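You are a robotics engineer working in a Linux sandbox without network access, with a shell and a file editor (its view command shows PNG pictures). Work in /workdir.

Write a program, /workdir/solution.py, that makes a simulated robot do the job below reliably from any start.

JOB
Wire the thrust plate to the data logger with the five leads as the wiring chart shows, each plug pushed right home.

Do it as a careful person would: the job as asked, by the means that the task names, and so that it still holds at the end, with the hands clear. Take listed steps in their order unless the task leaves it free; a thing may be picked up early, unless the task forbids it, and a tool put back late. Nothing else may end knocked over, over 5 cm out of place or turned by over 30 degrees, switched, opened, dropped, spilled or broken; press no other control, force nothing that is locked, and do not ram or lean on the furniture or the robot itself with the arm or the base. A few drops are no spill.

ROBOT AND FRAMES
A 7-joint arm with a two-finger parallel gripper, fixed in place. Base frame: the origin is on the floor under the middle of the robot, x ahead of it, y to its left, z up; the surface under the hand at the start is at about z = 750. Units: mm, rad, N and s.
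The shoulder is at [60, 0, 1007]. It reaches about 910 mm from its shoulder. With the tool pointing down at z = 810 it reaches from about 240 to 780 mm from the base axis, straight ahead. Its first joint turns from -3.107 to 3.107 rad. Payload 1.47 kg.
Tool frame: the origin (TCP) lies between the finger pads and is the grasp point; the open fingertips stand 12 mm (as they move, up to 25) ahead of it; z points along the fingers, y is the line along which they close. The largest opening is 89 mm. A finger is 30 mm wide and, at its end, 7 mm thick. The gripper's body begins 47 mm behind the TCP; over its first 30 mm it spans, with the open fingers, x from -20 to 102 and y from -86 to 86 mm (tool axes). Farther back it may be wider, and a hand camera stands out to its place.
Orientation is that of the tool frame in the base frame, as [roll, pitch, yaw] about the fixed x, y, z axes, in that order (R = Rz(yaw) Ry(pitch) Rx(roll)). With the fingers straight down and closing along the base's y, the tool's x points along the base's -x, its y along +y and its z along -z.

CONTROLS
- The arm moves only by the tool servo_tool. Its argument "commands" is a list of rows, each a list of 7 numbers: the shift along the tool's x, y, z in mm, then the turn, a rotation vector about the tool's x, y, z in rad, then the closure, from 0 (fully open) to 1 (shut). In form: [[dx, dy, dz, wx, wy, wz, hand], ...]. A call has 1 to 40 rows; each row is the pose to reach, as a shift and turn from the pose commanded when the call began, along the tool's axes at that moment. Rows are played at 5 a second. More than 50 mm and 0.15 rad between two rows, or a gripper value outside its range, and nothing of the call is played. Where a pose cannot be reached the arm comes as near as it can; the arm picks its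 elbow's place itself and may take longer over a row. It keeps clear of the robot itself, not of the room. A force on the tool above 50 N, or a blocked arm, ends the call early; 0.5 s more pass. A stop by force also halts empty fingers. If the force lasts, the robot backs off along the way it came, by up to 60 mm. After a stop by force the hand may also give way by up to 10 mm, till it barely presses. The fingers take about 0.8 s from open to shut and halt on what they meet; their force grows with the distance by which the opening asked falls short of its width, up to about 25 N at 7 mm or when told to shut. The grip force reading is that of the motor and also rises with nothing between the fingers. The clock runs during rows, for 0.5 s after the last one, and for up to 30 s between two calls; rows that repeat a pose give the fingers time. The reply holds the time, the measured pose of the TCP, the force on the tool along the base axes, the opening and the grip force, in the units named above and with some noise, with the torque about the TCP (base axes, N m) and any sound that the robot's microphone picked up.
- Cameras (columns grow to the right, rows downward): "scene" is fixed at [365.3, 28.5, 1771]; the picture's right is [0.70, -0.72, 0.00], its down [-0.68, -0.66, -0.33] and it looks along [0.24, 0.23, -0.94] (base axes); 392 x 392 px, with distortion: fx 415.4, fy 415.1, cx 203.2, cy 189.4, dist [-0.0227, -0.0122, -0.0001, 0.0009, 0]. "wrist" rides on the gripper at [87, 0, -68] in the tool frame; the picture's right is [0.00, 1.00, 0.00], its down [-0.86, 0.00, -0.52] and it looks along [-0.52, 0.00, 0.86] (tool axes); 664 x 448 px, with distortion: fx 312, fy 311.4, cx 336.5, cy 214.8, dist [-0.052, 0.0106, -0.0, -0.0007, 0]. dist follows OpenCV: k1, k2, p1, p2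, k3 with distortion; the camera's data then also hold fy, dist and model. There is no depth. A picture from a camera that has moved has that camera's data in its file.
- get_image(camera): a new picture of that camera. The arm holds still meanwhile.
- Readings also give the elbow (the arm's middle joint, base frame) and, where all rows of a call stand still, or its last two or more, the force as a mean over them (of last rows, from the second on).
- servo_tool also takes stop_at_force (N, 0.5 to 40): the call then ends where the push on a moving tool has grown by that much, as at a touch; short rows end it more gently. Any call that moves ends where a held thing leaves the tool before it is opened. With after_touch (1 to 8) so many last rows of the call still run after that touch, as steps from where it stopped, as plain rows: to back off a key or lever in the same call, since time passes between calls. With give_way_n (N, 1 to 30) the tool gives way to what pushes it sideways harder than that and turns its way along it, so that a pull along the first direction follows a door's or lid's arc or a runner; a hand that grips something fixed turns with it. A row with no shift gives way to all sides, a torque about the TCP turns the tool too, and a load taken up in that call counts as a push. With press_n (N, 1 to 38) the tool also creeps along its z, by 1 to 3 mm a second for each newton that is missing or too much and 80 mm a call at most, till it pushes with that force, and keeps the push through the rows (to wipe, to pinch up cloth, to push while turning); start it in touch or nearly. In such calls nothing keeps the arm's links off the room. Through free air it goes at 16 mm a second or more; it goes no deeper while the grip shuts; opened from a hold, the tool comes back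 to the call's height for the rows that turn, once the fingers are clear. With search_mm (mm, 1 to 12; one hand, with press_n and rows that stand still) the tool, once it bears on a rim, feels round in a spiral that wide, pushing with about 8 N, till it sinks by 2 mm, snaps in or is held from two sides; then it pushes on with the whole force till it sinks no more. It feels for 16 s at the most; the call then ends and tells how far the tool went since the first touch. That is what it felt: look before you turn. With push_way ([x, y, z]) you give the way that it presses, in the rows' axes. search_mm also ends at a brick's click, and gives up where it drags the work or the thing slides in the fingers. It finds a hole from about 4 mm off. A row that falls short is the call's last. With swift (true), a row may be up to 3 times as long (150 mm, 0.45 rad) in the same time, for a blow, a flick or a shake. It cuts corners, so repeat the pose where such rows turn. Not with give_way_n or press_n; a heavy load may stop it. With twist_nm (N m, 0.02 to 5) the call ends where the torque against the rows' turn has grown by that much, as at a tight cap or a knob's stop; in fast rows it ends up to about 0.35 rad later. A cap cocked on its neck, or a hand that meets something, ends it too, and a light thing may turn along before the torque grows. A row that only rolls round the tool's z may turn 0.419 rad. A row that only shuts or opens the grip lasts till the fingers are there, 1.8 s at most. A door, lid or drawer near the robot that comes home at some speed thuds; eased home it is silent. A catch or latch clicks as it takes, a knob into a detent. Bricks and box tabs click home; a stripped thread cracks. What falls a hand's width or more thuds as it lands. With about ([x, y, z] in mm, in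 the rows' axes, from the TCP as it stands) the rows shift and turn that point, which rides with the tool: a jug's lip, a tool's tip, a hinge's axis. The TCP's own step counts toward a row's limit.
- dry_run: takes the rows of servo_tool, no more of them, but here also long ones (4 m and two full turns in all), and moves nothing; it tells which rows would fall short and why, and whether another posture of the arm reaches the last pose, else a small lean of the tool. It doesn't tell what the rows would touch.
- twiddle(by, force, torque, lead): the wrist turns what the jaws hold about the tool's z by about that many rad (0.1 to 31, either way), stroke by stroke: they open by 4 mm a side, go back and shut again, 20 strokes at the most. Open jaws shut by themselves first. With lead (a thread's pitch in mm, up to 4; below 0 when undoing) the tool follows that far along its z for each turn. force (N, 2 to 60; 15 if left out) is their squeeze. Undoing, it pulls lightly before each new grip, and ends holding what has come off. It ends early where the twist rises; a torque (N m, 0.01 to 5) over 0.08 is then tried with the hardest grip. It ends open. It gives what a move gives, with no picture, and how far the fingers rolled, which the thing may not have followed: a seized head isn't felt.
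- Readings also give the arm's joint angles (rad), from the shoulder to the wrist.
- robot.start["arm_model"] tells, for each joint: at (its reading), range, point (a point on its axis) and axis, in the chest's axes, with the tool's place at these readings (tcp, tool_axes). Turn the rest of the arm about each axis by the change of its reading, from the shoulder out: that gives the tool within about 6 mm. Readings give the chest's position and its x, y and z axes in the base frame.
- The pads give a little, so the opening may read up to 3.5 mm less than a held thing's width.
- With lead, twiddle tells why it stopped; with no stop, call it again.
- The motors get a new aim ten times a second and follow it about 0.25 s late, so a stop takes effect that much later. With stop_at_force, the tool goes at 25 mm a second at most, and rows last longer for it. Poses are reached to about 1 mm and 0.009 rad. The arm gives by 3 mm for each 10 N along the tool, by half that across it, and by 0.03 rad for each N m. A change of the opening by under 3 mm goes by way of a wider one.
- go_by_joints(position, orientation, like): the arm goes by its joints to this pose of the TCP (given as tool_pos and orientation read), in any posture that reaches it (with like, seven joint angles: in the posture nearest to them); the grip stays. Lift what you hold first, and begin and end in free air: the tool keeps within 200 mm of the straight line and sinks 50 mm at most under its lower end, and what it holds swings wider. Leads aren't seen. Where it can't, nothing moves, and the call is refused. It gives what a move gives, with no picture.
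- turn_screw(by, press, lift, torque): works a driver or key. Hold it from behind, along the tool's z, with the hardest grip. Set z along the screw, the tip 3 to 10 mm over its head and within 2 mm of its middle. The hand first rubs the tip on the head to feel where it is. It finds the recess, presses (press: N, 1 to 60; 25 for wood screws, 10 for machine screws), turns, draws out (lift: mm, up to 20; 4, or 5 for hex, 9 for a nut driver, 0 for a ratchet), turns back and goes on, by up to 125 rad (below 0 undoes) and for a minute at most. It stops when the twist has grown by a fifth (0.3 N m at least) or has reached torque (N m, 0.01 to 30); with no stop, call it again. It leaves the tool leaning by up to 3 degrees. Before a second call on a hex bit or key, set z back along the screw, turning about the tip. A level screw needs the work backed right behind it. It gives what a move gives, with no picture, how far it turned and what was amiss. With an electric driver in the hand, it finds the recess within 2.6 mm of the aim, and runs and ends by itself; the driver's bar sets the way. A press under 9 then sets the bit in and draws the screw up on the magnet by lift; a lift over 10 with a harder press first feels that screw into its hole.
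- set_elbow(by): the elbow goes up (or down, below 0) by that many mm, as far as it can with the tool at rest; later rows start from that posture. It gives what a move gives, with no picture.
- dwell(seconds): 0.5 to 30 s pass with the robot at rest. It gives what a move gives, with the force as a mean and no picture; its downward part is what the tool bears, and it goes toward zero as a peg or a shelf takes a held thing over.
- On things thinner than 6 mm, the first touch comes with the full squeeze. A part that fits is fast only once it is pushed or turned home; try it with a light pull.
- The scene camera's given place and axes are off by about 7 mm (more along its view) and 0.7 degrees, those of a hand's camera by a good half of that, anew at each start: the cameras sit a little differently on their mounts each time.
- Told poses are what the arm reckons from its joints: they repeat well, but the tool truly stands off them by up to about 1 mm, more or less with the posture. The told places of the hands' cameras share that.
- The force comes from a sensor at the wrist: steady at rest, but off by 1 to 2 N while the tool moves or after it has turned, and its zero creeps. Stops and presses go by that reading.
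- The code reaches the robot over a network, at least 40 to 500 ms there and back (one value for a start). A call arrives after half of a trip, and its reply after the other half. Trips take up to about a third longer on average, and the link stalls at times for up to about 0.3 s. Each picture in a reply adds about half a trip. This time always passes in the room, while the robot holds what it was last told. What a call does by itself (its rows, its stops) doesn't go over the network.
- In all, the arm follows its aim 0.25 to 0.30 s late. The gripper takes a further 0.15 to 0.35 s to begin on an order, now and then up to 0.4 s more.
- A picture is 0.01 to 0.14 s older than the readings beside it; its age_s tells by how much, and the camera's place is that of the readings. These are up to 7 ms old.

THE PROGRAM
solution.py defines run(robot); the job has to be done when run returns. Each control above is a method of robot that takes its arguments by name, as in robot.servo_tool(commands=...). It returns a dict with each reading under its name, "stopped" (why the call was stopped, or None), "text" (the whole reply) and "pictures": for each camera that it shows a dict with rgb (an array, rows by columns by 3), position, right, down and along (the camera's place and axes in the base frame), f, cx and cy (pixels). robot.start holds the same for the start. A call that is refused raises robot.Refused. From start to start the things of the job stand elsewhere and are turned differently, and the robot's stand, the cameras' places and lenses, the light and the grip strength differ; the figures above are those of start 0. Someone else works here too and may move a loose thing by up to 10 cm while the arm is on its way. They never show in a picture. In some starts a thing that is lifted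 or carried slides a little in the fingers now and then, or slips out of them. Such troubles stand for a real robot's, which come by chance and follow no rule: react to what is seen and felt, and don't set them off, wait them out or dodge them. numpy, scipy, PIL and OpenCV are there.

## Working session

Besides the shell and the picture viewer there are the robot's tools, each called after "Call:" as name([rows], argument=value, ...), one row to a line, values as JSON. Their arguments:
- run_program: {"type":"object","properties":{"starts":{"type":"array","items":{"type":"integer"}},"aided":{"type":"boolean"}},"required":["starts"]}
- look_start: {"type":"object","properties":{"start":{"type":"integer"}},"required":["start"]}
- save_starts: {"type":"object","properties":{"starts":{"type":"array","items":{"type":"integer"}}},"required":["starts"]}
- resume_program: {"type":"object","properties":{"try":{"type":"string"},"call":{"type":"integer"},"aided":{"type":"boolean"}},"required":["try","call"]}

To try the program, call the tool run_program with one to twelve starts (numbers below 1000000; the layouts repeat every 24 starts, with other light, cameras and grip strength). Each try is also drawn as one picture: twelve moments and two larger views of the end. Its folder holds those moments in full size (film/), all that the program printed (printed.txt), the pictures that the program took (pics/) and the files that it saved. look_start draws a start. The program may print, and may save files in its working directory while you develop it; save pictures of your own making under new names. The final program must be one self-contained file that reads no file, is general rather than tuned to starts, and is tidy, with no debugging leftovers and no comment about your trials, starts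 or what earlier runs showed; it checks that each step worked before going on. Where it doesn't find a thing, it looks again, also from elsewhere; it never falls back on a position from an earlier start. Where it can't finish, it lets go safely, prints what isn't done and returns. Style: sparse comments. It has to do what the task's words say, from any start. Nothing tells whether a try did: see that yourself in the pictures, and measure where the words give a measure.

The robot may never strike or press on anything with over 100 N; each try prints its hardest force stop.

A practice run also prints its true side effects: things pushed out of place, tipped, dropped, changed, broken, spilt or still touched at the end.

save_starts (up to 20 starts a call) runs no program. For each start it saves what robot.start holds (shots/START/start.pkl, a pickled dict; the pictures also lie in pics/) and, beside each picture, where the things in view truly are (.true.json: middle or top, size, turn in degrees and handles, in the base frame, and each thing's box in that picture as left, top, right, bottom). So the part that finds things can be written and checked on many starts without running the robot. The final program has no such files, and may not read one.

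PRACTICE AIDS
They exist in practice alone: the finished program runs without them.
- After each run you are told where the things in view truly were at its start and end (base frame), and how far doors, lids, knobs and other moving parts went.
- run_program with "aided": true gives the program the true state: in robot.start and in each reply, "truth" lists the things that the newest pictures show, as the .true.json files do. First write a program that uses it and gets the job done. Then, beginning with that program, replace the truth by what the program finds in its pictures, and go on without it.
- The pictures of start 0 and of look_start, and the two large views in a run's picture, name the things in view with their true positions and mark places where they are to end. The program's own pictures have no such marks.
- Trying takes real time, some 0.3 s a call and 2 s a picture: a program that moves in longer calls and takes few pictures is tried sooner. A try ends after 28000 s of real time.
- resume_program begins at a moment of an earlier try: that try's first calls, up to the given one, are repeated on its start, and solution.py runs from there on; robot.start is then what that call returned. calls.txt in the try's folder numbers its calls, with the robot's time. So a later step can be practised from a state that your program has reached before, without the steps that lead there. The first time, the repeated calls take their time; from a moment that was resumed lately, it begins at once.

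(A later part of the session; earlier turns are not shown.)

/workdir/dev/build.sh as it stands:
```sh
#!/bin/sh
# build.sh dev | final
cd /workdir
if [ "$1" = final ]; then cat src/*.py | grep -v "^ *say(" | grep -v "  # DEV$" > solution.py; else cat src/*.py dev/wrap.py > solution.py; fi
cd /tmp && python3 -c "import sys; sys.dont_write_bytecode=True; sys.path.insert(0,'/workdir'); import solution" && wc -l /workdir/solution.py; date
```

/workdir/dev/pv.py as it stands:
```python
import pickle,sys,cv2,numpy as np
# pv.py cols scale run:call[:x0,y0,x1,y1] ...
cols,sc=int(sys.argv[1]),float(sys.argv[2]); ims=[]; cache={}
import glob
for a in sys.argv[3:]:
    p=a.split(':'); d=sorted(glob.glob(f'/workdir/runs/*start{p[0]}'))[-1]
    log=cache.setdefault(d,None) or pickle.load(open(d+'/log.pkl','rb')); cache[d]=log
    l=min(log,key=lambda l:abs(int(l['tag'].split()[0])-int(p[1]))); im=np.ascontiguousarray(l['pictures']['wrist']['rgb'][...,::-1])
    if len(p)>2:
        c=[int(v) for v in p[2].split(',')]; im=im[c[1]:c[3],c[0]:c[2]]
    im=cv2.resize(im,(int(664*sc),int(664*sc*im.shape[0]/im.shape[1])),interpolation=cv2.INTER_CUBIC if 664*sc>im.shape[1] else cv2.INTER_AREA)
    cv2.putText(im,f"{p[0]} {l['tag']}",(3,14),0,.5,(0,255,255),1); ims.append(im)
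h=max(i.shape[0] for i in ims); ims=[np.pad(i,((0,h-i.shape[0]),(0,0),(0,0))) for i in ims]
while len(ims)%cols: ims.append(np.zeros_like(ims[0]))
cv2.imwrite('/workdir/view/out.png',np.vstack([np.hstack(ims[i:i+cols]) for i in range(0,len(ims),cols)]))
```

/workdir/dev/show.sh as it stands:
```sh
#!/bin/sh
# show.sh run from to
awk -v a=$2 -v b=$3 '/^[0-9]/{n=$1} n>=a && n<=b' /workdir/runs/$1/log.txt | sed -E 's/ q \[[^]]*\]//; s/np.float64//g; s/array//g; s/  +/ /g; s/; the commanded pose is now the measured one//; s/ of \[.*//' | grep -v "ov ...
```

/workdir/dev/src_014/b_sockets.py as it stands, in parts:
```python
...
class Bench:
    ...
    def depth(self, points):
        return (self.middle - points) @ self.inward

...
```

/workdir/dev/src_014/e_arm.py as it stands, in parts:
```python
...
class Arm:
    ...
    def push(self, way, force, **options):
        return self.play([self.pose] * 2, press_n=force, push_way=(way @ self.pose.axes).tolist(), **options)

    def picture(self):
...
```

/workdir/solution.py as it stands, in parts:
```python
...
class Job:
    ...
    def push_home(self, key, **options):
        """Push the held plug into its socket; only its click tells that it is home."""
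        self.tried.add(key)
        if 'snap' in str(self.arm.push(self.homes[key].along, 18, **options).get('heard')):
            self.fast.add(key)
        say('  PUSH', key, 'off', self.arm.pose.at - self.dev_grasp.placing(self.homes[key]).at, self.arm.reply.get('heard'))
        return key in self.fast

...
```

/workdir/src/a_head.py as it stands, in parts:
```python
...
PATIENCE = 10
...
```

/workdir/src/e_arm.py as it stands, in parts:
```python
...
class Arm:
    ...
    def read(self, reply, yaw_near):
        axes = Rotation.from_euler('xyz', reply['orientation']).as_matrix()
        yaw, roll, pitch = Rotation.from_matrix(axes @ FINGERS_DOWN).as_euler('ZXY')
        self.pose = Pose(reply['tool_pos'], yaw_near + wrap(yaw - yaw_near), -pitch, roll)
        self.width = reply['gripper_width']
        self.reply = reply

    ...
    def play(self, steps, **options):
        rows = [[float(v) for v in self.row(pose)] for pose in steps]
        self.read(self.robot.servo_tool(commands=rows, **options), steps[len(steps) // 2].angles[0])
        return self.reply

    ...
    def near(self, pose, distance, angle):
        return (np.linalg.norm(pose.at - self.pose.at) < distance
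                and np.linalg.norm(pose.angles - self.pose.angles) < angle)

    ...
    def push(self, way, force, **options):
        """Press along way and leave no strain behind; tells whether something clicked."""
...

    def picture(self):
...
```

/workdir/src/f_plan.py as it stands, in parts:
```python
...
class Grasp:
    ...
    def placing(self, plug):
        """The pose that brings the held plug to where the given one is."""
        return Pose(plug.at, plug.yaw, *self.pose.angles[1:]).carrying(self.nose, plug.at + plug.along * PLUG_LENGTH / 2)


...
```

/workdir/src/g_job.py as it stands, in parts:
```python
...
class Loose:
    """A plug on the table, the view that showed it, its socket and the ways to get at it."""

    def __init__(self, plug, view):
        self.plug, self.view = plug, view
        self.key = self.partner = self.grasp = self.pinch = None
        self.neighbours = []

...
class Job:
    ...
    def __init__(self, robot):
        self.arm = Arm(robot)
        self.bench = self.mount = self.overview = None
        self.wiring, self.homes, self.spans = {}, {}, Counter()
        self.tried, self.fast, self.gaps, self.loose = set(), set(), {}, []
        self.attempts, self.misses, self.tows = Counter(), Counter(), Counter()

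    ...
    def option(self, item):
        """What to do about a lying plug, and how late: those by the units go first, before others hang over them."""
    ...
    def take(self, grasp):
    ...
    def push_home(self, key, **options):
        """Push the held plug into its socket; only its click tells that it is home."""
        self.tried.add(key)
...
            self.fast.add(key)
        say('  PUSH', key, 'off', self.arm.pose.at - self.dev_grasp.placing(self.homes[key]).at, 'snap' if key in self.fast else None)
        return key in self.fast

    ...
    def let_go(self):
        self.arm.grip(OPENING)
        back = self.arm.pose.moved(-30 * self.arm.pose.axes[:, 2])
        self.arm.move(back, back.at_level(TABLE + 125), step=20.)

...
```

```bash
cd /workdir && python3 - <<'E'
def sub(f,a,b):
    s=open(f).read(); assert s.count(a)==1,(f,a,s.count(a)); open(f,'w').write(s.replace(a,b))
f='src/e_arm.py'
sub(f,"""        return self.play([self.pose] * 2, press_n=force, push_way=(way @ self.pose.axes).tolist(), **options)
""","""        \"\"\"Press along way and leave no strain behind; tells whether something clicked.\"\"\"
        replies = [self.play([self.pose] * 2, press_n=force, push_way=(way @ self.pose.axes).tolist(), **options)]
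        if not self.reply['stopped']:
            replies.append(self.play([self.pose] * 5, give_way_n=1.5))
        return any('snap' in str(reply.get('heard')) for reply in replies)
""")
f='src/g_job.py'
sub(f,"if 'snap' in str(self.arm.push(self.homes[key].along, 18, **options).get('heard')):","if self.arm.push(self.homes[key].along, 18, **options):")
sub(f,"self.dev_grasp.placing(self.homes[key]).at, self.arm.reply.get('heard'))","self.dev_grasp.placing(self.homes[key]).at, 'snap' if key in self.fast else None)")
E
sed -n '/def assess/,/def connect/p' src/g_job.py; sed -n '/def tow/,/def insert/p' src/g_job.py;  sed -n '/def take_from_socket/,/def drag/p' src/g_job.py
```

```text
    def assess(self, item):
        """Work out a lying plug's socket and how the plug can be taken or moved."""
        plug = item.plug
        others = [other for other in self.loose if other is not item]
        item.partner = next((other for other in others if other.plug.colour == plug.colour), None)
        item.neighbours = [other.plug for other in others] + [self.homes[key] for key in self.gaps]
        span = plug.at - (item.partner.plug.at if item.partner else self.bench.middle)
        item.key = self.empty_sockets(plug.colour)[0 if span @ self.bench.left > 0 else -1]
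        if item.partner:
            self.spans[plug.colour] = max(self.spans[plug.colour], np.linalg.norm(span))
        if self.misses[item.key] < 2:
            item.grasp = self.plan(item, item.view, plug)
        if not item.grasp and self.misses[item.key] < 4:
            item.pinch = plan_pinch(self.arm, item.view, self.bench, plug, item.neighbours)

    def plan(self, item, view, plug):
        if self.attempts[item.key] < 4 and covered(view, plug, [self.homes[key] for key in self.gaps]):
            return None
        return plan_grasp(self.arm, view, self.bench, plug, self.homes[item.key], item.neighbours,
                          3 + self.attempts[item.key])

    def shading(self, item):
        """How much the plug, once in its socket, would hang over the plugs that still lie about."""
        home = self.homes[item.key]
        return sum(np.exp(-((other.plug.at - home.at) @ home.across / 50) ** 2)
                   * np.interp(self.bench.depth(other.plug.at), [70, 190], [8, 0])
                   for other in self.loose if other is not item)

    def option(self, item):
        """What to do about a lying plug, and how late: those by the units go first, before others hang over them."""
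        cost = self.bench.depth(item.plug.at) / 25 + 3 * (abs(self.attempts[item.key] - 1) - 1)
        far_end_in = (item.key[0], -item.key[1]) in self.gaps
        if item.grasp:
            urgent = item.partner and item.partner.stuck and self.bench.depth(item.partner.plug.at) < 110
            return (cost + self.shading(item) * item.grasp.upright + min(item.grasp.cost, 6) / 2 - 2 * far_end_in
                    - 10 * bool(urgent)), self.connect
        if item.pinch:
            return cost + 4, self.drag
        return (cost + 30, self.haul) if far_end_in and self.tows[item.key[0]] < 3 else (cost + 40, self.connect)

    def next_step(self):
        """Do the most fitting thing next; tells whether there was any."""
        for key in self.undone():
            if key in self.gaps and self.attempts[key] < PATIENCE:
                self.attempts[key] += 3
                self.push_again(key)
                return True
        for item in self.loose:
            self.assess(item)
        options = [(*self.option(item), item) for item in self.loose if self.attempts[item.key] < PATIENCE]
        if not options:
            return False
        _, action, item = min(options, key=lambda option: option[0])
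        say('  CHOOSE', item.key, action.__name__, item.plug.at, np.degrees(item.plug.yaw).round(), 'of', [(o[2].key, round(o[0], 1)) for o in sorted(options, key=lambda o: o[0])[:4]])
        moved = action(item)
        self.attempts[item.key] += 1
        self.misses[item.key] = 0 if moved else self.misses[item.key] + 1
        return True

    def connect(self, item):
    def tow(self, grasp, item):
        """Draw a lying plug out of its corner by pulling on the held end of its lead."""
        if not self.holding():
            return
        bench, plug, way = self.bench, item.plug, -item.key[1]
        span = self.spans[plug.colour] + 130 + 40 * self.tows[plug.colour]
        side = bench.side(plug.at) + way * np.sqrt(max(span ** 2 - (195 - bench.depth(plug.at)) ** 2, 0))
        place = bench.point(195, np.clip(side, -360, 400), self.CARRY)
        yaw = np.arctan2(place[1] - plug.at[1], place[0] - plug.at[0])
        pose = grasp.placing(Plug(plug.colour, place, yaw))
        self.tows[plug.colour] += 1
        self.misses[item.key] = 0
        if self.arm.move(pose.moved(-160 * heading(yaw)), step=25.):
            self.arm.move(pose, step=5., stop_at_force=6)

    def insert(self, grasp, key):
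    def take_from_socket(self, key):
        home = self.homes[key]
        plug = Plug(home.colour, home.at - home.along * max(self.gaps[key] - 1, 0), home.yaw)
        poses = [straddle(plug, home.yaw, pitch, 0, plug.at[2] - 4).moved(-2 * home.along) for pitch in (.17, .3, .45, .6)]
        grasp = Grasp(next((pose for pose in poses if self.arm.stretch(pose) < -12), poses[-1]), OPENING, plug)
        return grasp if self.take(grasp) else None

    def unplug(self, grasp, key):
        self.fast.discard(key)
        self.arm.move(self.arm.pose.moved(-25 * self.homes[key].along), step=2.5)
        self.lift(grasp)

    def plug_back(self, grasp, key):
        """Insert a plug that was pulled out, or else lay it before its socket."""
        home = self.homes[key]
        if not self.insert(grasp, key):
            place = Plug(home.colour, self.bench.point(75, self.bench.side(home.at), PLUG_LEVEL), home.yaw)
            others = [item.plug for item in self.loose] + [self.homes[other] for other in self.gaps if other != key]
            self.put_down(grasp, key, place, others)

    def push_again(self, key):
        """Take hold of a plug that may sit short of home and push it."""
        self.fast.discard(key)
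        grasp = self.take_from_socket(key)
        if not grasp:
            self.tried.discard(key)
        elif self.push_home(key, search_mm=5):
            self.let_go()
        else:
            self.unplug(grasp, key)
            self.plug_back(grasp, key)

    def haul(self, item):
        """Free a plug that can't be got at: unplug the lead's other end, tow with it and plug it in again."""
        key = item.key[0], -item.key[1]
        grasp = self.take_from_socket(key)
        if grasp:
            self.unplug(grasp, key)
            self.tow(grasp, item)
            self.plug_back(grasp, key)
        return bool(grasp)

    def put_down(self, grasp, key, near, neighbours):
        """Lay a held plug on a free place of the table and open."""
        if self.holding():
            pose = grasp.placing(free_place(self.arm, self.overview, self.bench, near, grasp, self.homes[key], neighbours))
            pose = Pose(pose.at, self.arm.within_turn(pose.at, pose.angles[0]), *pose.angles[1:])
            self.arm.move(pose.moved((self.CARRY - PLUG_LEVEL) * UP), step=25.)
            self.arm.move(self.arm.pose.at_level(pose.at[2] + .5), step=5., stop_at_force=3)
        self.arm.grip(grasp.opening)

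    def drag(self, item):
```

```bash
cd /workdir && python3 - <<'E'
def sub(f,a,b):
    s=open(f).read(); assert s.count(a)==1,(f,a,s.count(a)); open(f,'w').write(s.replace(a,b))
f='src/g_job.py'
sub(f,"""    def __init__(self, plug, view):
        self.plug, self.view = plug, view
        self.key = self.partner = self.grasp = self.pinch = None
""","""    def __init__(self, plug, view, key=None):
        self.plug, self.view, self.key = plug, view, key
        self.partner = self.grasp = self.pinch = None
""")
sub(f,"""        cost = self.bench.depth(item.plug.at) / 25 + 3 * (abs(self.attempts[item.key] - 1) - 1)
        far_end_in = (item.key[0], -item.key[1]) in self.gaps
        if item.grasp:
""","""        cost = self.bench.depth(item.plug.at) / 25 + 3 * (abs(self.attempts[item.key] - 1) - 1)
        if item.grasp:
            far_end_in = (item.key[0], -item.key[1]) in self.gaps
""")
sub(f,"""        return (cost + 30, self.haul) if far_end_in and self.tows[item.key[0]] < 3 else (cost + 40, self.connect)
""","""        return (cost + 30, self.haul) if self.can_haul(item.key) else (cost + 40, self.connect)

    def can_haul(self, key):
        return key not in self.gaps and (key[0], -key[1]) in self.gaps and self.tows[key[0]] < 3
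""")
sub(f,"""        options = [(*self.option(item), item) for item in self.loose if self.attempts[item.key] < PATIENCE]
        if not options:
""","""        unseen = [key for key in self.homes if self.can_haul(key) and all(item.key != key for item in self.loose)]
        options = ([(*self.option(item), item) for item in self.loose]
                   + [(np.inf, self.haul, Loose(self.homes[key], None, key)) for key in unseen])
        options = [option for option in options if self.attempts[option[2].key] < PATIENCE]
        if not options:
""")
sub(f,"span = self.spans[plug.colour] + 130","span = max(self.spans[plug.colour], 350) + 130")
sub(f,"""        return grasp if self.take(grasp) else None
""","""        if self.take(grasp):
            return grasp
        if self.arm.near(grasp.pose, 3.5, .06):  # the fingers closed on nothing
            self.tried.discard(key)
            self.fast.discard(key)
        return None
""")
sub(f,"""        if not grasp:
            self.tried.discard(key)
        elif self.push_home(key, search_mm=5):
            self.let_go()
        else:
""","""        if grasp and self.push_home(key, search_mm=5):
            self.let_go()
        elif grasp:
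""")
sub(f,"Free a plug that can't be got at: unplug the lead's other end, tow with it and plug it in again.","Free a plug that can't be seen or got at: unplug the lead's other end, tow with it, plug it in again.")
E
dev/build.sh dev
```

```text
1139 /workdir/solution.py
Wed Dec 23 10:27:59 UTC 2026
```

Call:
run_program(starts=[233,235,236,237,238,239,243,244,248,254,255,256])

```text
start 233: the program ran to its end; ended at 449 s after 191 calls; force stops 0; side effects: none; picture: runs/019_start233/film.png
truly, at the start (base frame, mm): white lead middle [540.0, 318.0, 753.0]; white plug middle [542.0, 511.0, 757.0], turned 179.0 degrees; white plug middle [538.0, 125.0, 757.0], turned -1.0 degrees; red lead middle [508.0, 310.0, 753.0]; red plug middle [499.0, 604.0, 757.0], turned -178.0 degrees; red plug middle [516.0, 15.0, 757.0], turned 2.0 degrees; green lead middle [477.0, 284.0, 753.0]; green plug middle [478.0, 519.0, 757.0], turned 180.0 degrees; green plug middle [475.0, 50.0, 757.0], turned 0.0 degrees; blue lead middle [454.0, 249.0, 753.0]; blue plug middle [438.0, 544.0, 757.0], turned -177.0 degrees; blue plug middle [469.0, -45.0, 757.0], turned 3.0 degrees; yellow lead middle [392.0, 292.0, 753.0]; yellow plug middle [389.0, 527.0, 757.0], turned -179.0 degrees; yellow plug middle [396.0, 58.0, 757.0], turned 1.0 degrees
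truly, at the end (base frame, mm): white lead middle [465.0, 284.0, 768.0]; white plug middle [566.0, 346.0, 785.0], turned 90.0 degrees; white plug middle [567.0, 234.0, 785.0], turned 90.0 degrees; red lead middle [473.0, 331.0, 763.0]; red plug middle [569.0, 554.0, 784.0], turned 90.0 degrees; red plug middle [569.0, 130.0, 784.0], turned 90.0 degrees; green lead middle [477.0, 240.0, 765.0]; green plug middle [568.0, 398.0, 784.0], turned 90.0 degrees; green plug middle [568.0, 78.0, 785.0], turned 89.0 degrees; blue lead middle [464.0, 232.0, 763.0]; blue plug middle [569.0, 450.0, 784.0], turned 90.0 degrees; blue plug middle [568.0, 26.0, 785.0], turned 90.0 degrees; yellow lead middle [475.0, 338.0, 772.0]; yellow plug middle [568.0, 502.0, 785.0], turned 90.0 degrees; yellow plug middle [569.0, 182.0, 784.0], turned 90.0 degrees

start 235: the program ran to its end; ended at 356 s after 166 calls; force stops 0; side effects: none; picture: runs/019_start235/film.png
truly, at the start (base frame, mm): white lead middle [546.0, 221.0, 754.0]; white plug middle [544.0, 401.0, 760.0], turned -157.0 degrees; white plug middle [534.0, 38.0, 757.0], turned 11.0 degrees; red lead middle [541.0, 228.0, 753.0]; red plug middle [516.0, 521.0, 757.0], turned -176.0 degrees; red plug middle [561.0, -66.0, 757.0], turned 4.0 degrees; green lead middle [412.0, 203.0, 754.0]; green plug middle [455.0, 433.0, 757.0], turned 169.0 degrees; green plug middle [369.0, -28.0, 757.0], turned -9.0 degrees; blue lead middle [470.0, 351.0, 753.0]; blue plug middle [505.0, 644.0, 757.0], turned 173.0 degrees; blue plug middle [435.0, 59.0, 757.0], turned -7.0 degrees; yellow lead middle [384.0, 191.0, 753.0]; yellow plug middle [362.0, 424.0, 757.0], turned -174.0 degrees; yellow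 plug middle [409.0, -41.0, 757.0], turned 4.0 degrees; mug middle [640.0, -270.0, 972.0], turned -120.0 degrees
truly, at the end (base frame, mm): white lead middle [465.0, 285.0, 767.0]; white plug middle [567.0, 346.0, 785.0], turned 90.0 degrees; white plug middle [567.0, 234.0, 785.0], turned 90.0 degrees; red lead middle [465.0, 331.0, 763.0]; red plug middle [568.0, 554.0, 784.0], turned 91.0 degrees; red plug middle [568.0, 130.0, 784.0], turned 90.0 degrees; green lead middle [476.0, 235.0, 768.0]; green plug middle [568.0, 398.0, 784.0], turned 90.0 degrees; green plug middle [568.0, 78.0, 785.0], turned 89.0 degrees; blue lead middle [465.0, 245.0, 762.0]; blue plug middle [568.0, 450.0, 785.0], turned 90.0 degrees; blue plug middle [569.0, 26.0, 784.0], turned 90.0 degrees; yellow lead middle [475.0, 339.0, 773.0]; yellow plug middle [568.0, 502.0, 785.0], turned 90.0 degrees; yellow plug middle [568.0, 182.0, 784.0], turned 90.0 degrees

start 236: the program ran to its end; ended at 498 s after 194 calls; force stops 0; side effects: none; picture: runs/019_start236/film.png
truly, at the start (base frame, mm): white lead middle [593.0, 246.0, 753.0]; white plug middle [600.0, 438.0, 757.0], turned -180.0 degrees; white plug middle [571.0, 54.0, 759.0], turned -10.0 degrees; red lead middle [567.0, 284.0, 753.0]; red plug middle [568.0, 577.0, 757.0], turned -179.0 degrees; red plug middle [577.0, -7.0, 757.0], turned -8.0 degrees; green lead middle [514.0, 270.0, 753.0]; green plug middle [519.0, 504.0, 757.0], turned 179.0 degrees; green plug middle [508.0, 36.0, 757.0], turned -1.0 degrees; blue lead middle [481.0, 236.0, 753.0]; blue plug middle [467.0, 531.0, 757.0], turned -177.0 degrees; blue plug middle [495.0, -58.0, 757.0], turned 3.0 degrees;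 yellow lead middle [407.0, 281.0, 753.0]; yellow plug middle [411.0, 515.0, 757.0], turned 179.0 degrees; yellow plug middle [404.0, 46.0, 757.0], turned -1.0 degrees
truly, at the end (base frame, mm): white lead middle [516.0, 232.0, 768.0]; white plug middle [616.0, 296.0, 785.0], turned 90.0 degrees; white plug middle [617.0, 184.0, 784.0], turned 90.0 degrees; red lead middle [514.0, 288.0, 762.0]; red plug middle [618.0, 504.0, 784.0], turned 90.0 degrees; red plug middle [619.0, 80.0, 784.0], turned 90.0 degrees; green lead middle [526.0, 185.0, 768.0]; green plug middle [619.0, 348.0, 784.0], turned 90.0 degrees; green plug middle [618.0, 28.0, 784.0], turned 90.0 degrees; blue lead middle [510.0, 186.0, 763.0]; blue plug middle [619.0, 400.0, 784.0], turned 90.0 degrees; blue plug middle [618.0, -24.0, 784.0], turned 90.0 degrees; yellow lead middle [525.0, 289.0, 772.0]; yellow plug middle [618.0, 452.0, 784.0], turned 90.0 degrees; yellow plug middle [619.0, 132.0, 784.0], turned 90.0 degrees

start 237: the program ran to its end; ended at 575 s after 236 calls; force stops 0; side effects: none; picture: runs/019_start237/film.png
truly, at the start (base frame, mm): white lead middle [515.0, 238.0, 753.0]; white plug middle [529.0, 430.0, 757.0], turned 175.0 degrees; white plug middle [486.0, 47.0, 757.0], turned -15.0 degrees; red lead middle [533.0, 254.0, 753.0]; red plug middle [540.0, 548.0, 757.0], turned 179.0 degrees; red plug middle [525.0, -40.0, 757.0], turned -4.0 degrees; green lead middle [462.0, 270.0, 754.0]; green plug middle [474.0, 504.0, 757.0], turned 177.0 degrees; green plug middle [426.0, 38.0, 758.0], turned -16.0 degrees; blue lead middle [447.0, 204.0, 753.0]; blue plug middle [423.0, 497.0, 757.0], turned -175.0 degrees; blue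 plug middle [474.0, -89.0, 757.0], turned 5.0 degrees; yellow lead middle [391.0, 169.0, 753.0]; yellow plug middle [375.0, 403.0, 757.0], turned -176.0 degrees; yellow plug middle [406.0, -65.0, 757.0], turned 4.0 degrees
truly, at the end (base frame, mm): white lead middle [466.0, 235.0, 766.0]; white plug middle [567.0, 296.0, 784.0], turned 90.0 degrees; white plug middle [567.0, 184.0, 784.0], turned 90.0 degrees; red lead middle [461.0, 288.0, 765.0]; red plug middle [569.0, 504.0, 784.0], turned 90.0 degrees; red plug middle [569.0, 80.0, 784.0], turned 90.0 degrees; green lead middle [477.0, 185.0, 765.0]; green plug middle [568.0, 348.0, 784.0], turned 90.0 degrees; green plug middle [568.0, 28.0, 785.0], turned 89.0 degrees; blue lead middle [461.0, 187.0, 763.0]; blue plug middle [568.0, 400.0, 785.0], turned 90.0 degrees; blue plug middle [568.0, -24.0, 784.0], turned 90.0 degrees; yellow lead middle [475.0, 289.0, 771.0]; yellow plug middle [569.0, 452.0, 784.0], turned 90.0 degrees; yellow plug middle [568.0, 132.0, 785.0], turned 90.0 degrees

start 238: the program ran to its end; ended at 543 s after 208 calls; force stops 0; side effects: none; picture: runs/019_start238/film.png
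truly, at the start (base frame, mm): white lead middle [594.0, 261.0, 753.0]; white plug middle [605.0, 453.0, 757.0], turned 177.0 degrees; white plug middle [584.0, 68.0, 757.0], turned -3.0 degrees; red lead middle [568.0, 289.0, 753.0]; red plug middle [575.0, 583.0, 757.0], turned 179.0 degrees; red plug middle [562.0, -6.0, 757.0], turned -1.0 degrees; green lead middle [512.0, 225.0, 753.0]; green plug middle [520.0, 459.0, 757.0], turned 178.0 degrees; green plug middle [504.0, -9.0, 757.0], turned -2.0 degrees; blue lead middle [474.0, 269.0, 753.0]; blue plug middle [482.0, 563.0, 757.0], turned 179.0 degrees; blue plug middle [467.0, -26.0, 757.0], turned -1.0 degrees; yellow lead middle [437.0, 268.0, 753.0]; yellow plug middle [439.0, 502.0, 757.0], turned 179.0 degrees; yellow plug middle [434.0, 33.0, 757.0], turned -1.0 degrees; mug middle [690.0, -320.0, 972.0], turned -120.0 degrees
truly, at the end (base frame, mm): white lead middle [521.0, 218.0, 767.0]; white plug middle [617.0, 296.0, 785.0], turned 90.0 degrees; white plug middle [617.0, 184.0, 785.0], turned 90.0 degrees; red lead middle [512.0, 289.0, 763.0]; red plug middle [618.0, 504.0, 784.0], turned 91.0 degrees; red plug middle [618.0, 80.0, 784.0], turned 90.0 degrees; green lead middle [525.0, 184.0, 772.0]; green plug middle [618.0, 348.0, 784.0], turned 90.0 degrees; green plug middle [618.0, 28.0, 784.0], turned 90.0 degrees; blue lead middle [509.0, 188.0, 764.0]; blue plug middle [618.0, 400.0, 785.0], turned 90.0 degrees; blue plug middle [618.0, -24.0, 785.0], turned 90.0 degrees; yellow lead middle [525.0, 289.0, 773.0]; yellow plug middle [618.0, 452.0, 784.0], turned 90.0 degrees; yellow plug middle [618.0, 132.0, 785.0], turned 90.0 degrees

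start 239: the program ran to its end; ended at 997 s after 393 calls; force stops 0; side effects: none; picture: runs/019_start239/film.png
truly, at the start (base frame, mm): white lead middle [521.0, 181.0, 755.0]; white plug middle [528.0, 372.0, 757.0], turned 176.0 degrees; white plug middle [564.0, 4.0, 758.0], turned 34.0 degrees; red lead middle [533.0, 208.0, 753.0]; red plug middle [553.0, 499.0, 757.0], turned 177.0 degrees; red plug middle [528.0, -83.0, 757.0], turned 1.0 degrees; green lead middle [455.0, 290.0, 753.0]; green plug middle [455.0, 525.0, 757.0], turned 180.0 degrees; green plug middle [455.0, 56.0, 757.0], turned 0.0 degrees; blue lead middle [431.0, 259.0, 753.0]; blue plug middle [420.0, 553.0, 757.0], turned -178.0 degrees; blue plug middle [441.0, -35.0, 757.0], turned 2.0 degrees; yellow lead middle [383.0, 229.0, 753.0]; yellow plug middle [369.0, 463.0, 757.0], turned -177.0 degrees; yellow plug middle [396.0, -5.0, 757.0], turned 3.0 degrees; mug middle [640.0, -320.0, 972.0], turned -120.0 degrees
truly, at the end (base frame, mm): white lead middle [464.0, 241.0, 770.0]; white plug middle [567.0, 296.0, 784.0], turned 90.0 degrees; white plug middle [564.0, 185.0, 785.0], turned 88.0 degrees; red lead middle [465.0, 320.0, 765.0]; red plug middle [568.0, 504.0, 785.0], turned 90.0 degrees; red plug middle [561.0, 213.0, 766.0], turned 131.0 degrees; green lead middle [477.0, 191.0, 764.0]; green plug middle [568.0, 348.0, 784.0], turned 91.0 degrees; green plug middle [568.0, 29.0, 784.0], turned 88.0 degrees; blue lead middle [461.0, 187.0, 762.0]; blue plug middle [568.0, 400.0, 784.0], turned 91.0 degrees; blue plug middle [568.0, -24.0, 784.0], turned 89.0 degrees; yellow lead middle [476.0, 288.0, 766.0]; yellow plug middle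 [568.0, 452.0, 784.0], turned 91.0 degrees; yellow plug middle [568.0, 132.0, 784.0], turned 89.0 degrees
Not done: the red plug is not home in socket 2.

start 243: the program ran to its end; ended at 688 s after 314 calls; force stops 0; side effects: none; picture: runs/019_start243/film.png
truly, at the start (base frame, mm): white lead middle [444.0, 178.0, 756.0]; white plug middle [480.0, 347.0, 757.0], turned -37.0 degrees; white plug middle [513.0, 5.0, 757.0], turned -146.0 degrees; red lead middle [492.0, 181.0, 753.0]; red plug middle [498.0, 475.0, 757.0], turned 179.0 degrees; red plug middle [491.0, -113.0, 757.0], turned 1.0 degrees; green lead middle [316.0, 91.0, 754.0]; green plug middle [307.0, 325.0, 758.0], turned 179.0 degrees; green plug middle [326.0, -143.0, 757.0], turned 1.0 degrees; blue lead middle [389.0, 195.0, 753.0]; blue plug middle [384.0, 489.0, 757.0], turned -179.0 degrees; blue plug middle [395.0, -100.0, 757.0], turned 1.0 degrees; yellow lead middle [324.0, 227.0, 754.0]; yellow plug middle [348.0, 458.0, 757.0], turned 176.0 degrees; yellow plug middle [328.0, -3.0, 758.0], turned 9.0 degrees
truly, at the end (base frame, mm): white lead middle [394.0, 229.0, 765.0]; white plug middle [517.0, 246.0, 784.0], turned -90.0 degrees; white plug middle [459.0, 170.0, 757.0], turned -81.0 degrees; red lead middle [411.0, 245.0, 760.0]; red plug middle [519.0, 454.0, 784.0], turned 91.0 degrees; red plug middle [517.0, 31.0, 784.0], turned 86.0 degrees; green lead middle [426.0, 135.0, 767.0]; green plug middle [518.0, 298.0, 784.0], turned 91.0 degrees; green plug middle [518.0, -22.0, 784.0], turned 89.0 degrees; blue lead middle [412.0, 137.0, 763.0]; blue plug middle [518.0, 350.0, 784.0], turned 91.0 degrees; blue plug middle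 [518.0, -74.0, 784.0], turned 89.0 degrees; yellow lead middle [422.0, 244.0, 766.0]; yellow plug middle [518.0, 401.0, 784.0], turned 92.0 degrees; yellow plug middle [516.0, 84.0, 784.0], turned 84.0 degrees
Not done: the white plug is not home in socket OUT.

start 244: the program ran to its end; ended at 478 s after 203 calls; force stops 0; side effects: none; picture: runs/019_start244/film.png
truly, at the start (base frame, mm): white lead middle [548.0, 227.0, 754.0]; white plug middle [517.0, 414.0, 757.0], turned -162.0 degrees; white plug middle [550.0, 35.0, 757.0], turned 0.0 degrees; red lead middle [544.0, 315.0, 753.0]; red plug middle [587.0, 606.0, 757.0], turned 171.0 degrees; red plug middle [479.0, 27.0, 757.0], turned -16.0 degrees; green lead middle [479.0, 310.0, 753.0]; green plug middle [502.0, 542.0, 757.0], turned 176.0 degrees; green plug middle [458.0, 77.0, 757.0], turned -6.0 degrees; blue lead middle [495.0, 250.0, 753.0]; blue plug middle [455.0, 541.0, 757.0], turned -177.0 degrees; blue plug middle [540.0, -41.0, 757.0], turned 4.0 degrees; yellow lead middle [371.0, 204.0, 753.0]; yellow plug middle [353.0, 438.0, 757.0], turned -175.0 degrees; yellow plug middle [390.0, -30.0, 757.0], turned 5.0 degrees; mug middle [640.0, -320.0, 972.0], turned -120.0 degrees
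truly, at the end (base frame, mm): white lead middle [469.0, 246.0, 766.0]; white plug middle [566.0, 296.0, 784.0], turned 89.0 degrees; white plug middle [566.0, 184.0, 785.0], turned 90.0 degrees; red lead middle [466.0, 291.0, 764.0]; red plug middle [569.0, 504.0, 784.0], turned 90.0 degrees; red plug middle [568.0, 80.0, 784.0], turned 89.0 degrees; green lead middle [480.0, 182.0, 765.0]; green plug middle [568.0, 348.0, 784.0], turned 90.0 degrees; green plug middle [568.0, 28.0, 784.0], turned 90.0 degrees; blue lead middle [473.0, 176.0, 763.0]; blue plug middle [568.0, 400.0, 785.0], turned 90.0 degrees; blue plug middle [568.0, -24.0, 784.0], turned 90.0 degrees; yellow lead middle [476.0, 288.0, 770.0]; yellow plug middle [568.0, 452.0, 785.0], turned 90.0 degrees; yellow plug middle [568.0, 132.0, 785.0], turned 90.0 degrees

start 248: the program ran to its end; ended at 433 s after 193 calls; force stops 0; side effects: none; picture: runs/019_start248/film.png
truly, at the start (base frame, mm): white lead middle [546.0, 208.0, 753.0]; white plug middle [571.0, 399.0, 757.0], turned 168.0 degrees; white plug middle [540.0, 15.0, 757.0], turned -1.0 degrees; red lead middle [526.0, 275.0, 753.0]; red plug middle [553.0, 568.0, 757.0], turned 175.0 degrees; red plug middle [500.0, -18.0, 757.0], turned -5.0 degrees; green lead middle [443.0, 270.0, 754.0]; green plug middle [370.0, 486.0, 758.0], turned -150.0 degrees; green plug middle [461.0, 38.0, 757.0], turned 0.0 degrees; blue lead middle [443.0, 314.0, 753.0]; blue plug middle [463.0, 608.0, 757.0], turned 176.0 degrees; blue plug middle [426.0, 20.0, 757.0], turned -4.0 degrees; yellow lead middle [384.0, 356.0, 753.0]; yellow plug middle [381.0, 590.0, 757.0], turned -179.0 degrees; yellow plug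 middle [388.0, 121.0, 757.0], turned 1.0 degrees
truly, at the end (base frame, mm): white lead middle [467.0, 276.0, 767.0]; white plug middle [566.0, 346.0, 785.0], turned 90.0 degrees; white plug middle [566.0, 234.0, 784.0], turned 90.0 degrees; red lead middle [471.0, 338.0, 766.0]; red plug middle [568.0, 554.0, 784.0], turned 91.0 degrees; red plug middle [568.0, 130.0, 784.0], turned 89.0 degrees; green lead middle [476.0, 242.0, 765.0]; green plug middle [568.0, 398.0, 785.0], turned 90.0 degrees; green plug middle [568.0, 78.0, 784.0], turned 90.0 degrees; blue lead middle [463.0, 240.0, 763.0]; blue plug middle [568.0, 450.0, 784.0], turned 90.0 degrees; blue plug middle [568.0, 26.0, 784.0], turned 90.0 degrees; yellow lead middle [475.0, 339.0, 773.0]; yellow plug middle [568.0, 502.0, 785.0], turned 90.0 degrees; yellow plug middle [568.0, 182.0, 785.0], turned 90.0 degrees

start 254: the program ran to its end; ended at 430 s after 193 calls; force stops 0; side effects: none; picture: runs/019_start254/film.png
truly, at the start (base frame, mm): white lead middle [508.0, 216.0, 758.0]; white plug middle [517.0, 409.0, 758.0], turned 105.0 degrees; white plug middle [482.0, 25.0, 758.0], turned -109.0 degrees; red lead middle [558.0, 206.0, 753.0]; red plug middle [544.0, 494.0, 757.0], turned -164.0 degrees; red plug middle [545.0, -84.0, 757.0], turned 2.0 degrees; green lead middle [469.0, 211.0, 753.0]; green plug middle [480.0, 445.0, 757.0], turned 177.0 degrees; green plug middle [458.0, -23.0, 757.0], turned -3.0 degrees; blue lead middle [431.0, 229.0, 753.0]; blue plug middle [456.0, 522.0, 757.0], turned 175.0 degrees; blue plug middle [406.0, -64.0, 757.0], turned -5.0 degrees; yellow lead middle [365.0, 241.0, 753.0]; yellow plug middle [359.0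, 476.0, 757.0], turned -178.0 degrees; yellow plug middle [371.0, 7.0, 757.0], turned 2.0 degrees; mug middle [640.0, -320.0, 972.0], turned -120.0 degrees
truly, at the end (base frame, mm): white lead middle [466.0, 236.0, 770.0]; white plug middle [567.0, 296.0, 784.0], turned -116.0 degrees; white plug middle [566.0, 184.0, 785.0], turned 34.0 degrees; red lead middle [466.0, 286.0, 762.0]; red plug middle [568.0, 503.0, 784.0], turned 92.0 degrees; red plug middle [568.0, 80.0, 784.0], turned 90.0 degrees; green lead middle [477.0, 184.0, 766.0]; green plug middle [568.0, 348.0, 785.0], turned 90.0 degrees; green plug middle [568.0, 28.0, 784.0], turned 90.0 degrees; blue lead middle [458.0, 192.0, 764.0]; blue plug middle [568.0, 400.0, 784.0], turned 91.0 degrees; blue plug middle [568.0, -24.0, 785.0], turned 89.0 degrees; yellow lead middle [473.0, 289.0, 776.0]; yellow plug middle [568.0, 452.0, 785.0], turned 90.0 degrees; yellow plug middle [568.0, 132.0, 784.0], turned 90.0 degrees

start 255: the program ran to its end; ended at 446 s after 210 calls; force stops 0; side effects: none; picture: runs/019_start255/film.png
truly, at the start (base frame, mm): white lead middle [497.0, 190.0, 753.0]; white plug middle [503.0, 382.0, 759.0], turned 177.0 degrees; white plug middle [504.0, -3.0, 757.0], turned 3.0 degrees; red lead middle [471.0, 209.0, 753.0]; red plug middle [446.0, 502.0, 757.0], turned -177.0 degrees; red plug middle [497.0, -85.0, 757.0], turned 5.0 degrees; green lead middle [368.0, 77.0, 753.0]; green plug middle [417.0, 307.0, 757.0], turned 168.0 degrees; green plug middle [316.0, -152.0, 757.0], turned -14.0 degrees; blue lead middle [439.0, 254.0, 753.0]; blue plug middle [510.0, 537.0, 757.0], turned 174.0 degrees; blue plug middle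 [375.0, -31.0, 757.0], turned -14.0 degrees; yellow lead middle [319.0, 197.0, 753.0]; yellow plug middle [314.0, 431.0, 757.0], turned -179.0 degrees; yellow plug middle [323.0, -37.0, 757.0], turned 1.0 degrees
truly, at the end (base frame, mm): white lead middle [416.0, 184.0, 767.0]; white plug middle [517.0, 246.0, 784.0], turned 90.0 degrees; white plug middle [516.0, 134.0, 784.0], turned 90.0 degrees; red lead middle [431.0, 222.0, 762.0]; red plug middle [518.0, 453.0, 784.0], turned 91.0 degrees; red plug middle [518.0, 30.0, 784.0], turned 90.0 degrees; green lead middle [426.0, 134.0, 768.0]; green plug middle [518.0, 298.0, 784.0], turned 90.0 degrees; green plug middle [518.0, -22.0, 784.0], turned 90.0 degrees; blue lead middle [428.0, 132.0, 762.0]; blue plug middle [518.0, 350.0, 784.0], turned 90.0 degrees; blue plug middle [518.0, -74.0, 785.0], turned 90.0 degrees; yellow lead middle [425.0, 238.0, 773.0]; yellow plug middle [518.0, 402.0, 785.0], turned 90.0 degrees; yellow plug middle [518.0, 82.0, 785.0], turned 90.0 degrees

start 256: the program ran to its end; ended at 856 s after 326 calls; force stops 0; side effects: none; picture: runs/019_start256/film.png
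truly, at the start (base frame, mm): white lead middle [559.0, 242.0, 753.0]; white plug middle [573.0, 433.0, 757.0], turned 178.0 degrees; white plug middle [547.0, 50.0, 757.0], turned -1.0 degrees; red lead middle [536.0, 364.0, 753.0]; red plug middle [569.0, 657.0, 757.0], turned 174.0 degrees; red plug middle [504.0, 71.0, 757.0], turned -6.0 degrees; green lead middle [457.0, 357.0, 753.0]; green plug middle [471.0, 591.0, 757.0], turned 177.0 degrees; green plug middle [443.0, 123.0, 757.0], turned -3.0 degrees; blue lead middle [487.0, 307.0, 753.0]; blue plug middle [525.0, 599.0, 757.0], turned 173.0 degrees; blue plug middle [449.0, 15.0, 757.0], turned -7.0 degrees; yellow lead middle [368.0, 248.0, 753.0]; yellow plug middle [357.0, 482.0, 757.0], turned -177.0 degrees; yellow plug middle [379.0, 14.0, 757.0], turned 3.0 degrees
truly, at the end (base frame, mm): white lead middle [466.0, 281.0, 769.0]; white plug middle [566.0, 346.0, 785.0], turned 90.0 degrees; white plug middle [566.0, 234.0, 785.0], turned 90.0 degrees; red lead middle [467.0, 341.0, 762.0]; red plug middle [568.0, 553.0, 784.0], turned 92.0 degrees; red plug middle [568.0, 130.0, 784.0], turned 90.0 degrees; green lead middle [476.0, 237.0, 767.0]; green plug middle [569.0, 398.0, 784.0], turned 90.0 degrees; green plug middle [568.0, 78.0, 784.0], turned 89.0 degrees; blue lead middle [463.0, 234.0, 761.0]; blue plug middle [569.0, 450.0, 784.0], turned 90.0 degrees; blue plug middle [568.0, 26.0, 784.0], turned 90.0 degrees; yellow lead middle [479.0, 333.0, 764.0]; yellow plug middle [568.0, 501.0, 783.0], turned 92.0 degrees; yellow plug middle [568.0, 182.0, 784.0], turned 90.0 degrees
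```

```bash
cd /workdir && python3 dev/sum.py 019 | sed 's/descend>move STOP the force on the tool change/dSTOP/g; s/STOP the force on the tool change/STOP/g'
```

```text
019_start233 448s w-@13 PUTDOWN | w-@26 | w+@41 PUTDOWN | w+@54 | r-@69 | g+@84 | g-@99 | r+@114 | b-@130 | b+@145 | y-@160 | y+@175
019_start235 355s r-@13 | r+@28 | w+@43 | w-@59 | g+@74 | b+@89 | g-@105 | b-@120 REACH134 | y-@136 | y+@151
019_start236 497s w-@13 | w+@28 PUTDOWN | w+@41 | r-@57 PUTDOWN | r-@70 | g+@85 | r+@100 | g-@116 | b-@131 | b+@147 | y+@163 | y-@179
019_start237 574s w-@13 | w+@28 PUTDOWN | w+@41 | r+@56 PUTDOWN | r-@70 PUTDOWN | r-@84 | r+@99 PUTDOWN | g+@112 | g-@128 | b-@143 | b+@159 | r+@175 push[-1.2  0.3  3.5]NO | [190 insert>wedged STOP] push[-0.7  0.7  3.7]NO | y-@205 | y+@220
019_start238 541s w+@13 PUTDOWN | w+@27 | g+@43 | r+@59 PUTDOWN | r+@72 | r-@88 | w-@103 PUTDOWN | w-@116 | g-@132 | b+@147 | b-@162 | y+@177 | y-@193
019_start239 996s w+@13 PUTDOWN | w+@26 TOW | r+@44 PINCH cable w2.9 | r+@54 | r-@70 PUTDOWN | r-@83 PINCH | [87 dSTOP] cable w2.9 | g+@93 | b+@109 | g-@125 | r-@149 PINCH | [153 dSTOP] cable w3.6 | b-@168 | r-@192 | [196 dSTOP] | r-@207 | [211 dSTOP] | w-@222 unseen | w-@234 unseen | y+@246 | y-@270 | w-@293 UNPLUG pop UNPLUG TOW | w-@309 | r-@325 UNPLUG pop UNPLUG TOW | r-@341 UNPLUG pop UNPLUG TOW | r-@357 UNPLUG pop UNPLUG TOW | r-@373 PINCH cable w2.9 | [379 drag>move STOP] | r-@383 PINCH cable w2.9 | [389 drag>move STOP]
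019_start243 687s w+@13 | r+@29 PUTDOWN | r+@43 | r-@59 PUTDOWN | r-@73 | w-@93 PINCH | [97 dSTOP] | w-@100 PINCH | [104 dSTOP] cable w4.1 | [106 drag>move STOP] | w-@110 PINCH | [114 dSTOP] cable w2.9 | [116 drag>move STOP] | [REFUSED 124] | b-@125 | b+@144 | [REFUSED 164] | y+@165 | y-@187 | [REFUSED 207] | g+@208 | [REFUSED 228] | g-@229 | w-@248 UNPLUG pop UNPLUG TOW | w-@266 PINCH cable w3.1 | [272 drag>move STOP] | w-@276 unseen | w-@280 unseen | w-@284 PINCH | [288 dSTOP] | w-@291 PINCH | [295 dSTOP] | w-@298 UNPLUG pop UNPLUG TOW
019_start244 477s r+@13 nograsp | r+@17 nograsp | r-@21 TOW | r+@40 PUTDOWN | w+@53 | w-@68 | g+@83 | b-@98 PUTDOWN | b-@111 | g-@126 | b+@141 | r+@156 | y-@172 | y+@187
019_start248 432s w-@13 PUTDOWN | w-@26 | r-@41 | r+@57 PUTDOWN | w+@70 | r+@86 | b+@102 | g-@117 | b-@132 | g+@147 | y-@163 | y+@178
019_start254 430s w+@13 w15.1 | r-@29 PUTDOWN | r-@42 | r+@57 PUTDOWN | r+@70 | w-@86 w15.1 | g+@101 | g-@116 | b+@131 | b-@147 | y-@162 | y+@177
019_start255 446s w-@15 PUTDOWN | w-@28 | r-@43 PUTDOWN | r-@56 | r+@71 | w+@86 | b+@102 PUTDOWN | b+@116 | b-@132 | g+@148 | g-@164 | y-@179 | y+@194
019_start256 855s w-@13 PUTDOWN | w-@26 | r+@41 PUTDOWN | w+@54 PINCH | [58 dSTOP] | w+@61 PINCH | [65 dSTOP] | w+@68 PINCH | [72 dSTOP] | g+@75 | r-@91 | r+@106 | g-@121 | b-@136 | b+@151 nograsp | b+@155 nograsp | w+@159 PINCH | [163 dSTOP] | y-@166 | y+@181 | b+@196 UNPLUG pop UNPLUG TOW | b+@215 UNPLUG pop UNPLUG TOW | b+@233 | [237 dSTOP] | b+@240 | w+@255 UNPLUG pop UNPLUG TOW | w+@271 PINCH | [275 dSTOP] | w+@279 PINCH | [283 dSTOP] | w+@287 PINCH | [291 dSTOP] | w+@294 UNPLUG pop UNPLUG TOW | w+@310
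```

```bash
cd /workdir && python3 dev/pv.py 3 .75 239:13 239:44 239:70 239:83 239:93 239:149 239:192 239:293 239:383; dev/show.sh 019_start239 70 93 210
```

```text
70 take_stock>overlook PIC 18
 STOCK {('red', 1): (-0.3), ('white', 1): (0.3)} [('red', 0.94), ('yellow', 0.89), ('yellow', 0.88), ('green', 0.96), ('green', 0.93), ('blue', 0.93), ('blue', 0.91), ('white', 0.96)]
 CHOOSE ('red', -1) connect [508.4 28.2 757.5] -65.0
72 connect>look_at PIC 19
 PLUG [508.4 28.2 757.5] -64.1 0.98 (([-64.1, 9.7, 14.3]), 27.0, ([18.6, 0. , 30. ]), (10.5))
73 descend>move t 190.4 [499.2 34.4 870.4] [-63.7 10. 14.1] F [-0.1 0. -0.2] w 26.8 
74 descend>move t 194.9 [500.1 33.8 784.7] [-64.3 9.7 14.8] F [-1.4 -0.2 3.7] w 26.8 
75 take>grip t 196.5 [500.7 34.6 785.6] [-64.1 9.7 15.2] F [-0.2 1.7 4.6] w 18.0 
76 lift>move t 198.0 [499.3 33.6 832.7] [-64.3 9.7 14.8] F [-0.1 -0.2 -0.1] w 18.0 
77 connect>lift PIC 20
78 put_down>move t 200.3 [499.8 98.5 834.9] [-63.8 9.9 14. ] F [ 0.5 -0.3 -0.1] w 18.0 
79 put_down>move t 202.9 [500.3 98.7 798.5] [-63.9 9.9 14.1] F [-0.4 0.1 1.3] w 18.0 stopped in row 9: the force on the tool changed by as much as was asked; the commanded pose now lies on the row's line, as fa
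80 put_down>grip t 204.4 [500.3 98.8 798.5] [-63.9 9.9 14.1] F [-0.2 0. 0.1] w 26.8 
81 rise>move t 206.2 [500.1 98.3 874.8] [-63.7 9.9 14.1] F [-0.3 0.1 0. ] w 26.8 
83 take_stock>overlook PIC 21
 STOCK {('red', 1): (-0.4), ('white', 1): (0.4)} [('red', 0.94), ('yellow', 0.89), ('yellow', 0.89), ('green', 0.97), ('green', 0.92), ('blue', 0.93), ('blue', 0.9), ('white', 0.94)]
 CHOOSE ('red', -1) drag [518. 95.8 757.5] -32.0
85 drag>look_at PIC 22
 PINCH [483.7 116.3 775.5] [-30.5 0. 0. ] stripe 0.98 [481.3 118.3 753. ]
86 descend>move t 219.2 [484.4 116.4 870.1] [-30.5 0.1 -0. ] F [-0.4 -0.1 -0.5] w 17.6 
87 descend>move t 224.2 [483.9 118. 778.5] [-30.5 0.3 -0.1] F [-0.2 -0.3 1.9] w 17.6 stopped in row 20: the force on the tool changed by as much as was asked; the commanded pose now lies on the row's line, as f
88 drag>grip t 225.9 [484. 118.1 778.4] [-30.5 0.3 -0.1] F [-0.1 -0.5 1.9] w 2.9 
NOTE cable w2.9
89 drag>move t 229.7 [464.1 162.1 780.4] [-30.4 0.2 0. ] F [-0.7 -0.5 3.1] w 2.9 
90 drag>grip t 231.2 [464. 162.2 779.6] [-30.4 -0.3 -0.2] F [-0.1 0.3 0.2] w 18.0 
91 rise>move t 232.9 [462.9 161.9 874.4] [-30.5 -0.2 0. ] F [-0.1 0.3 -0.3] w 18.0 
93 take_stock>overlook PIC 23
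 STOCK {('red', 1): (-0.4), ('white', 1): (0.4)} [('red', 0.95), ('yellow', 0.9), ('yellow', 0.87), ('green', 0.97), ('green', 0.88), ('blue', 0.93), ('blue', 0.9), ('white', 0.96)]
 CHOOSE ('green', 1) connect [454.8 527. 757.5] 91.0
```

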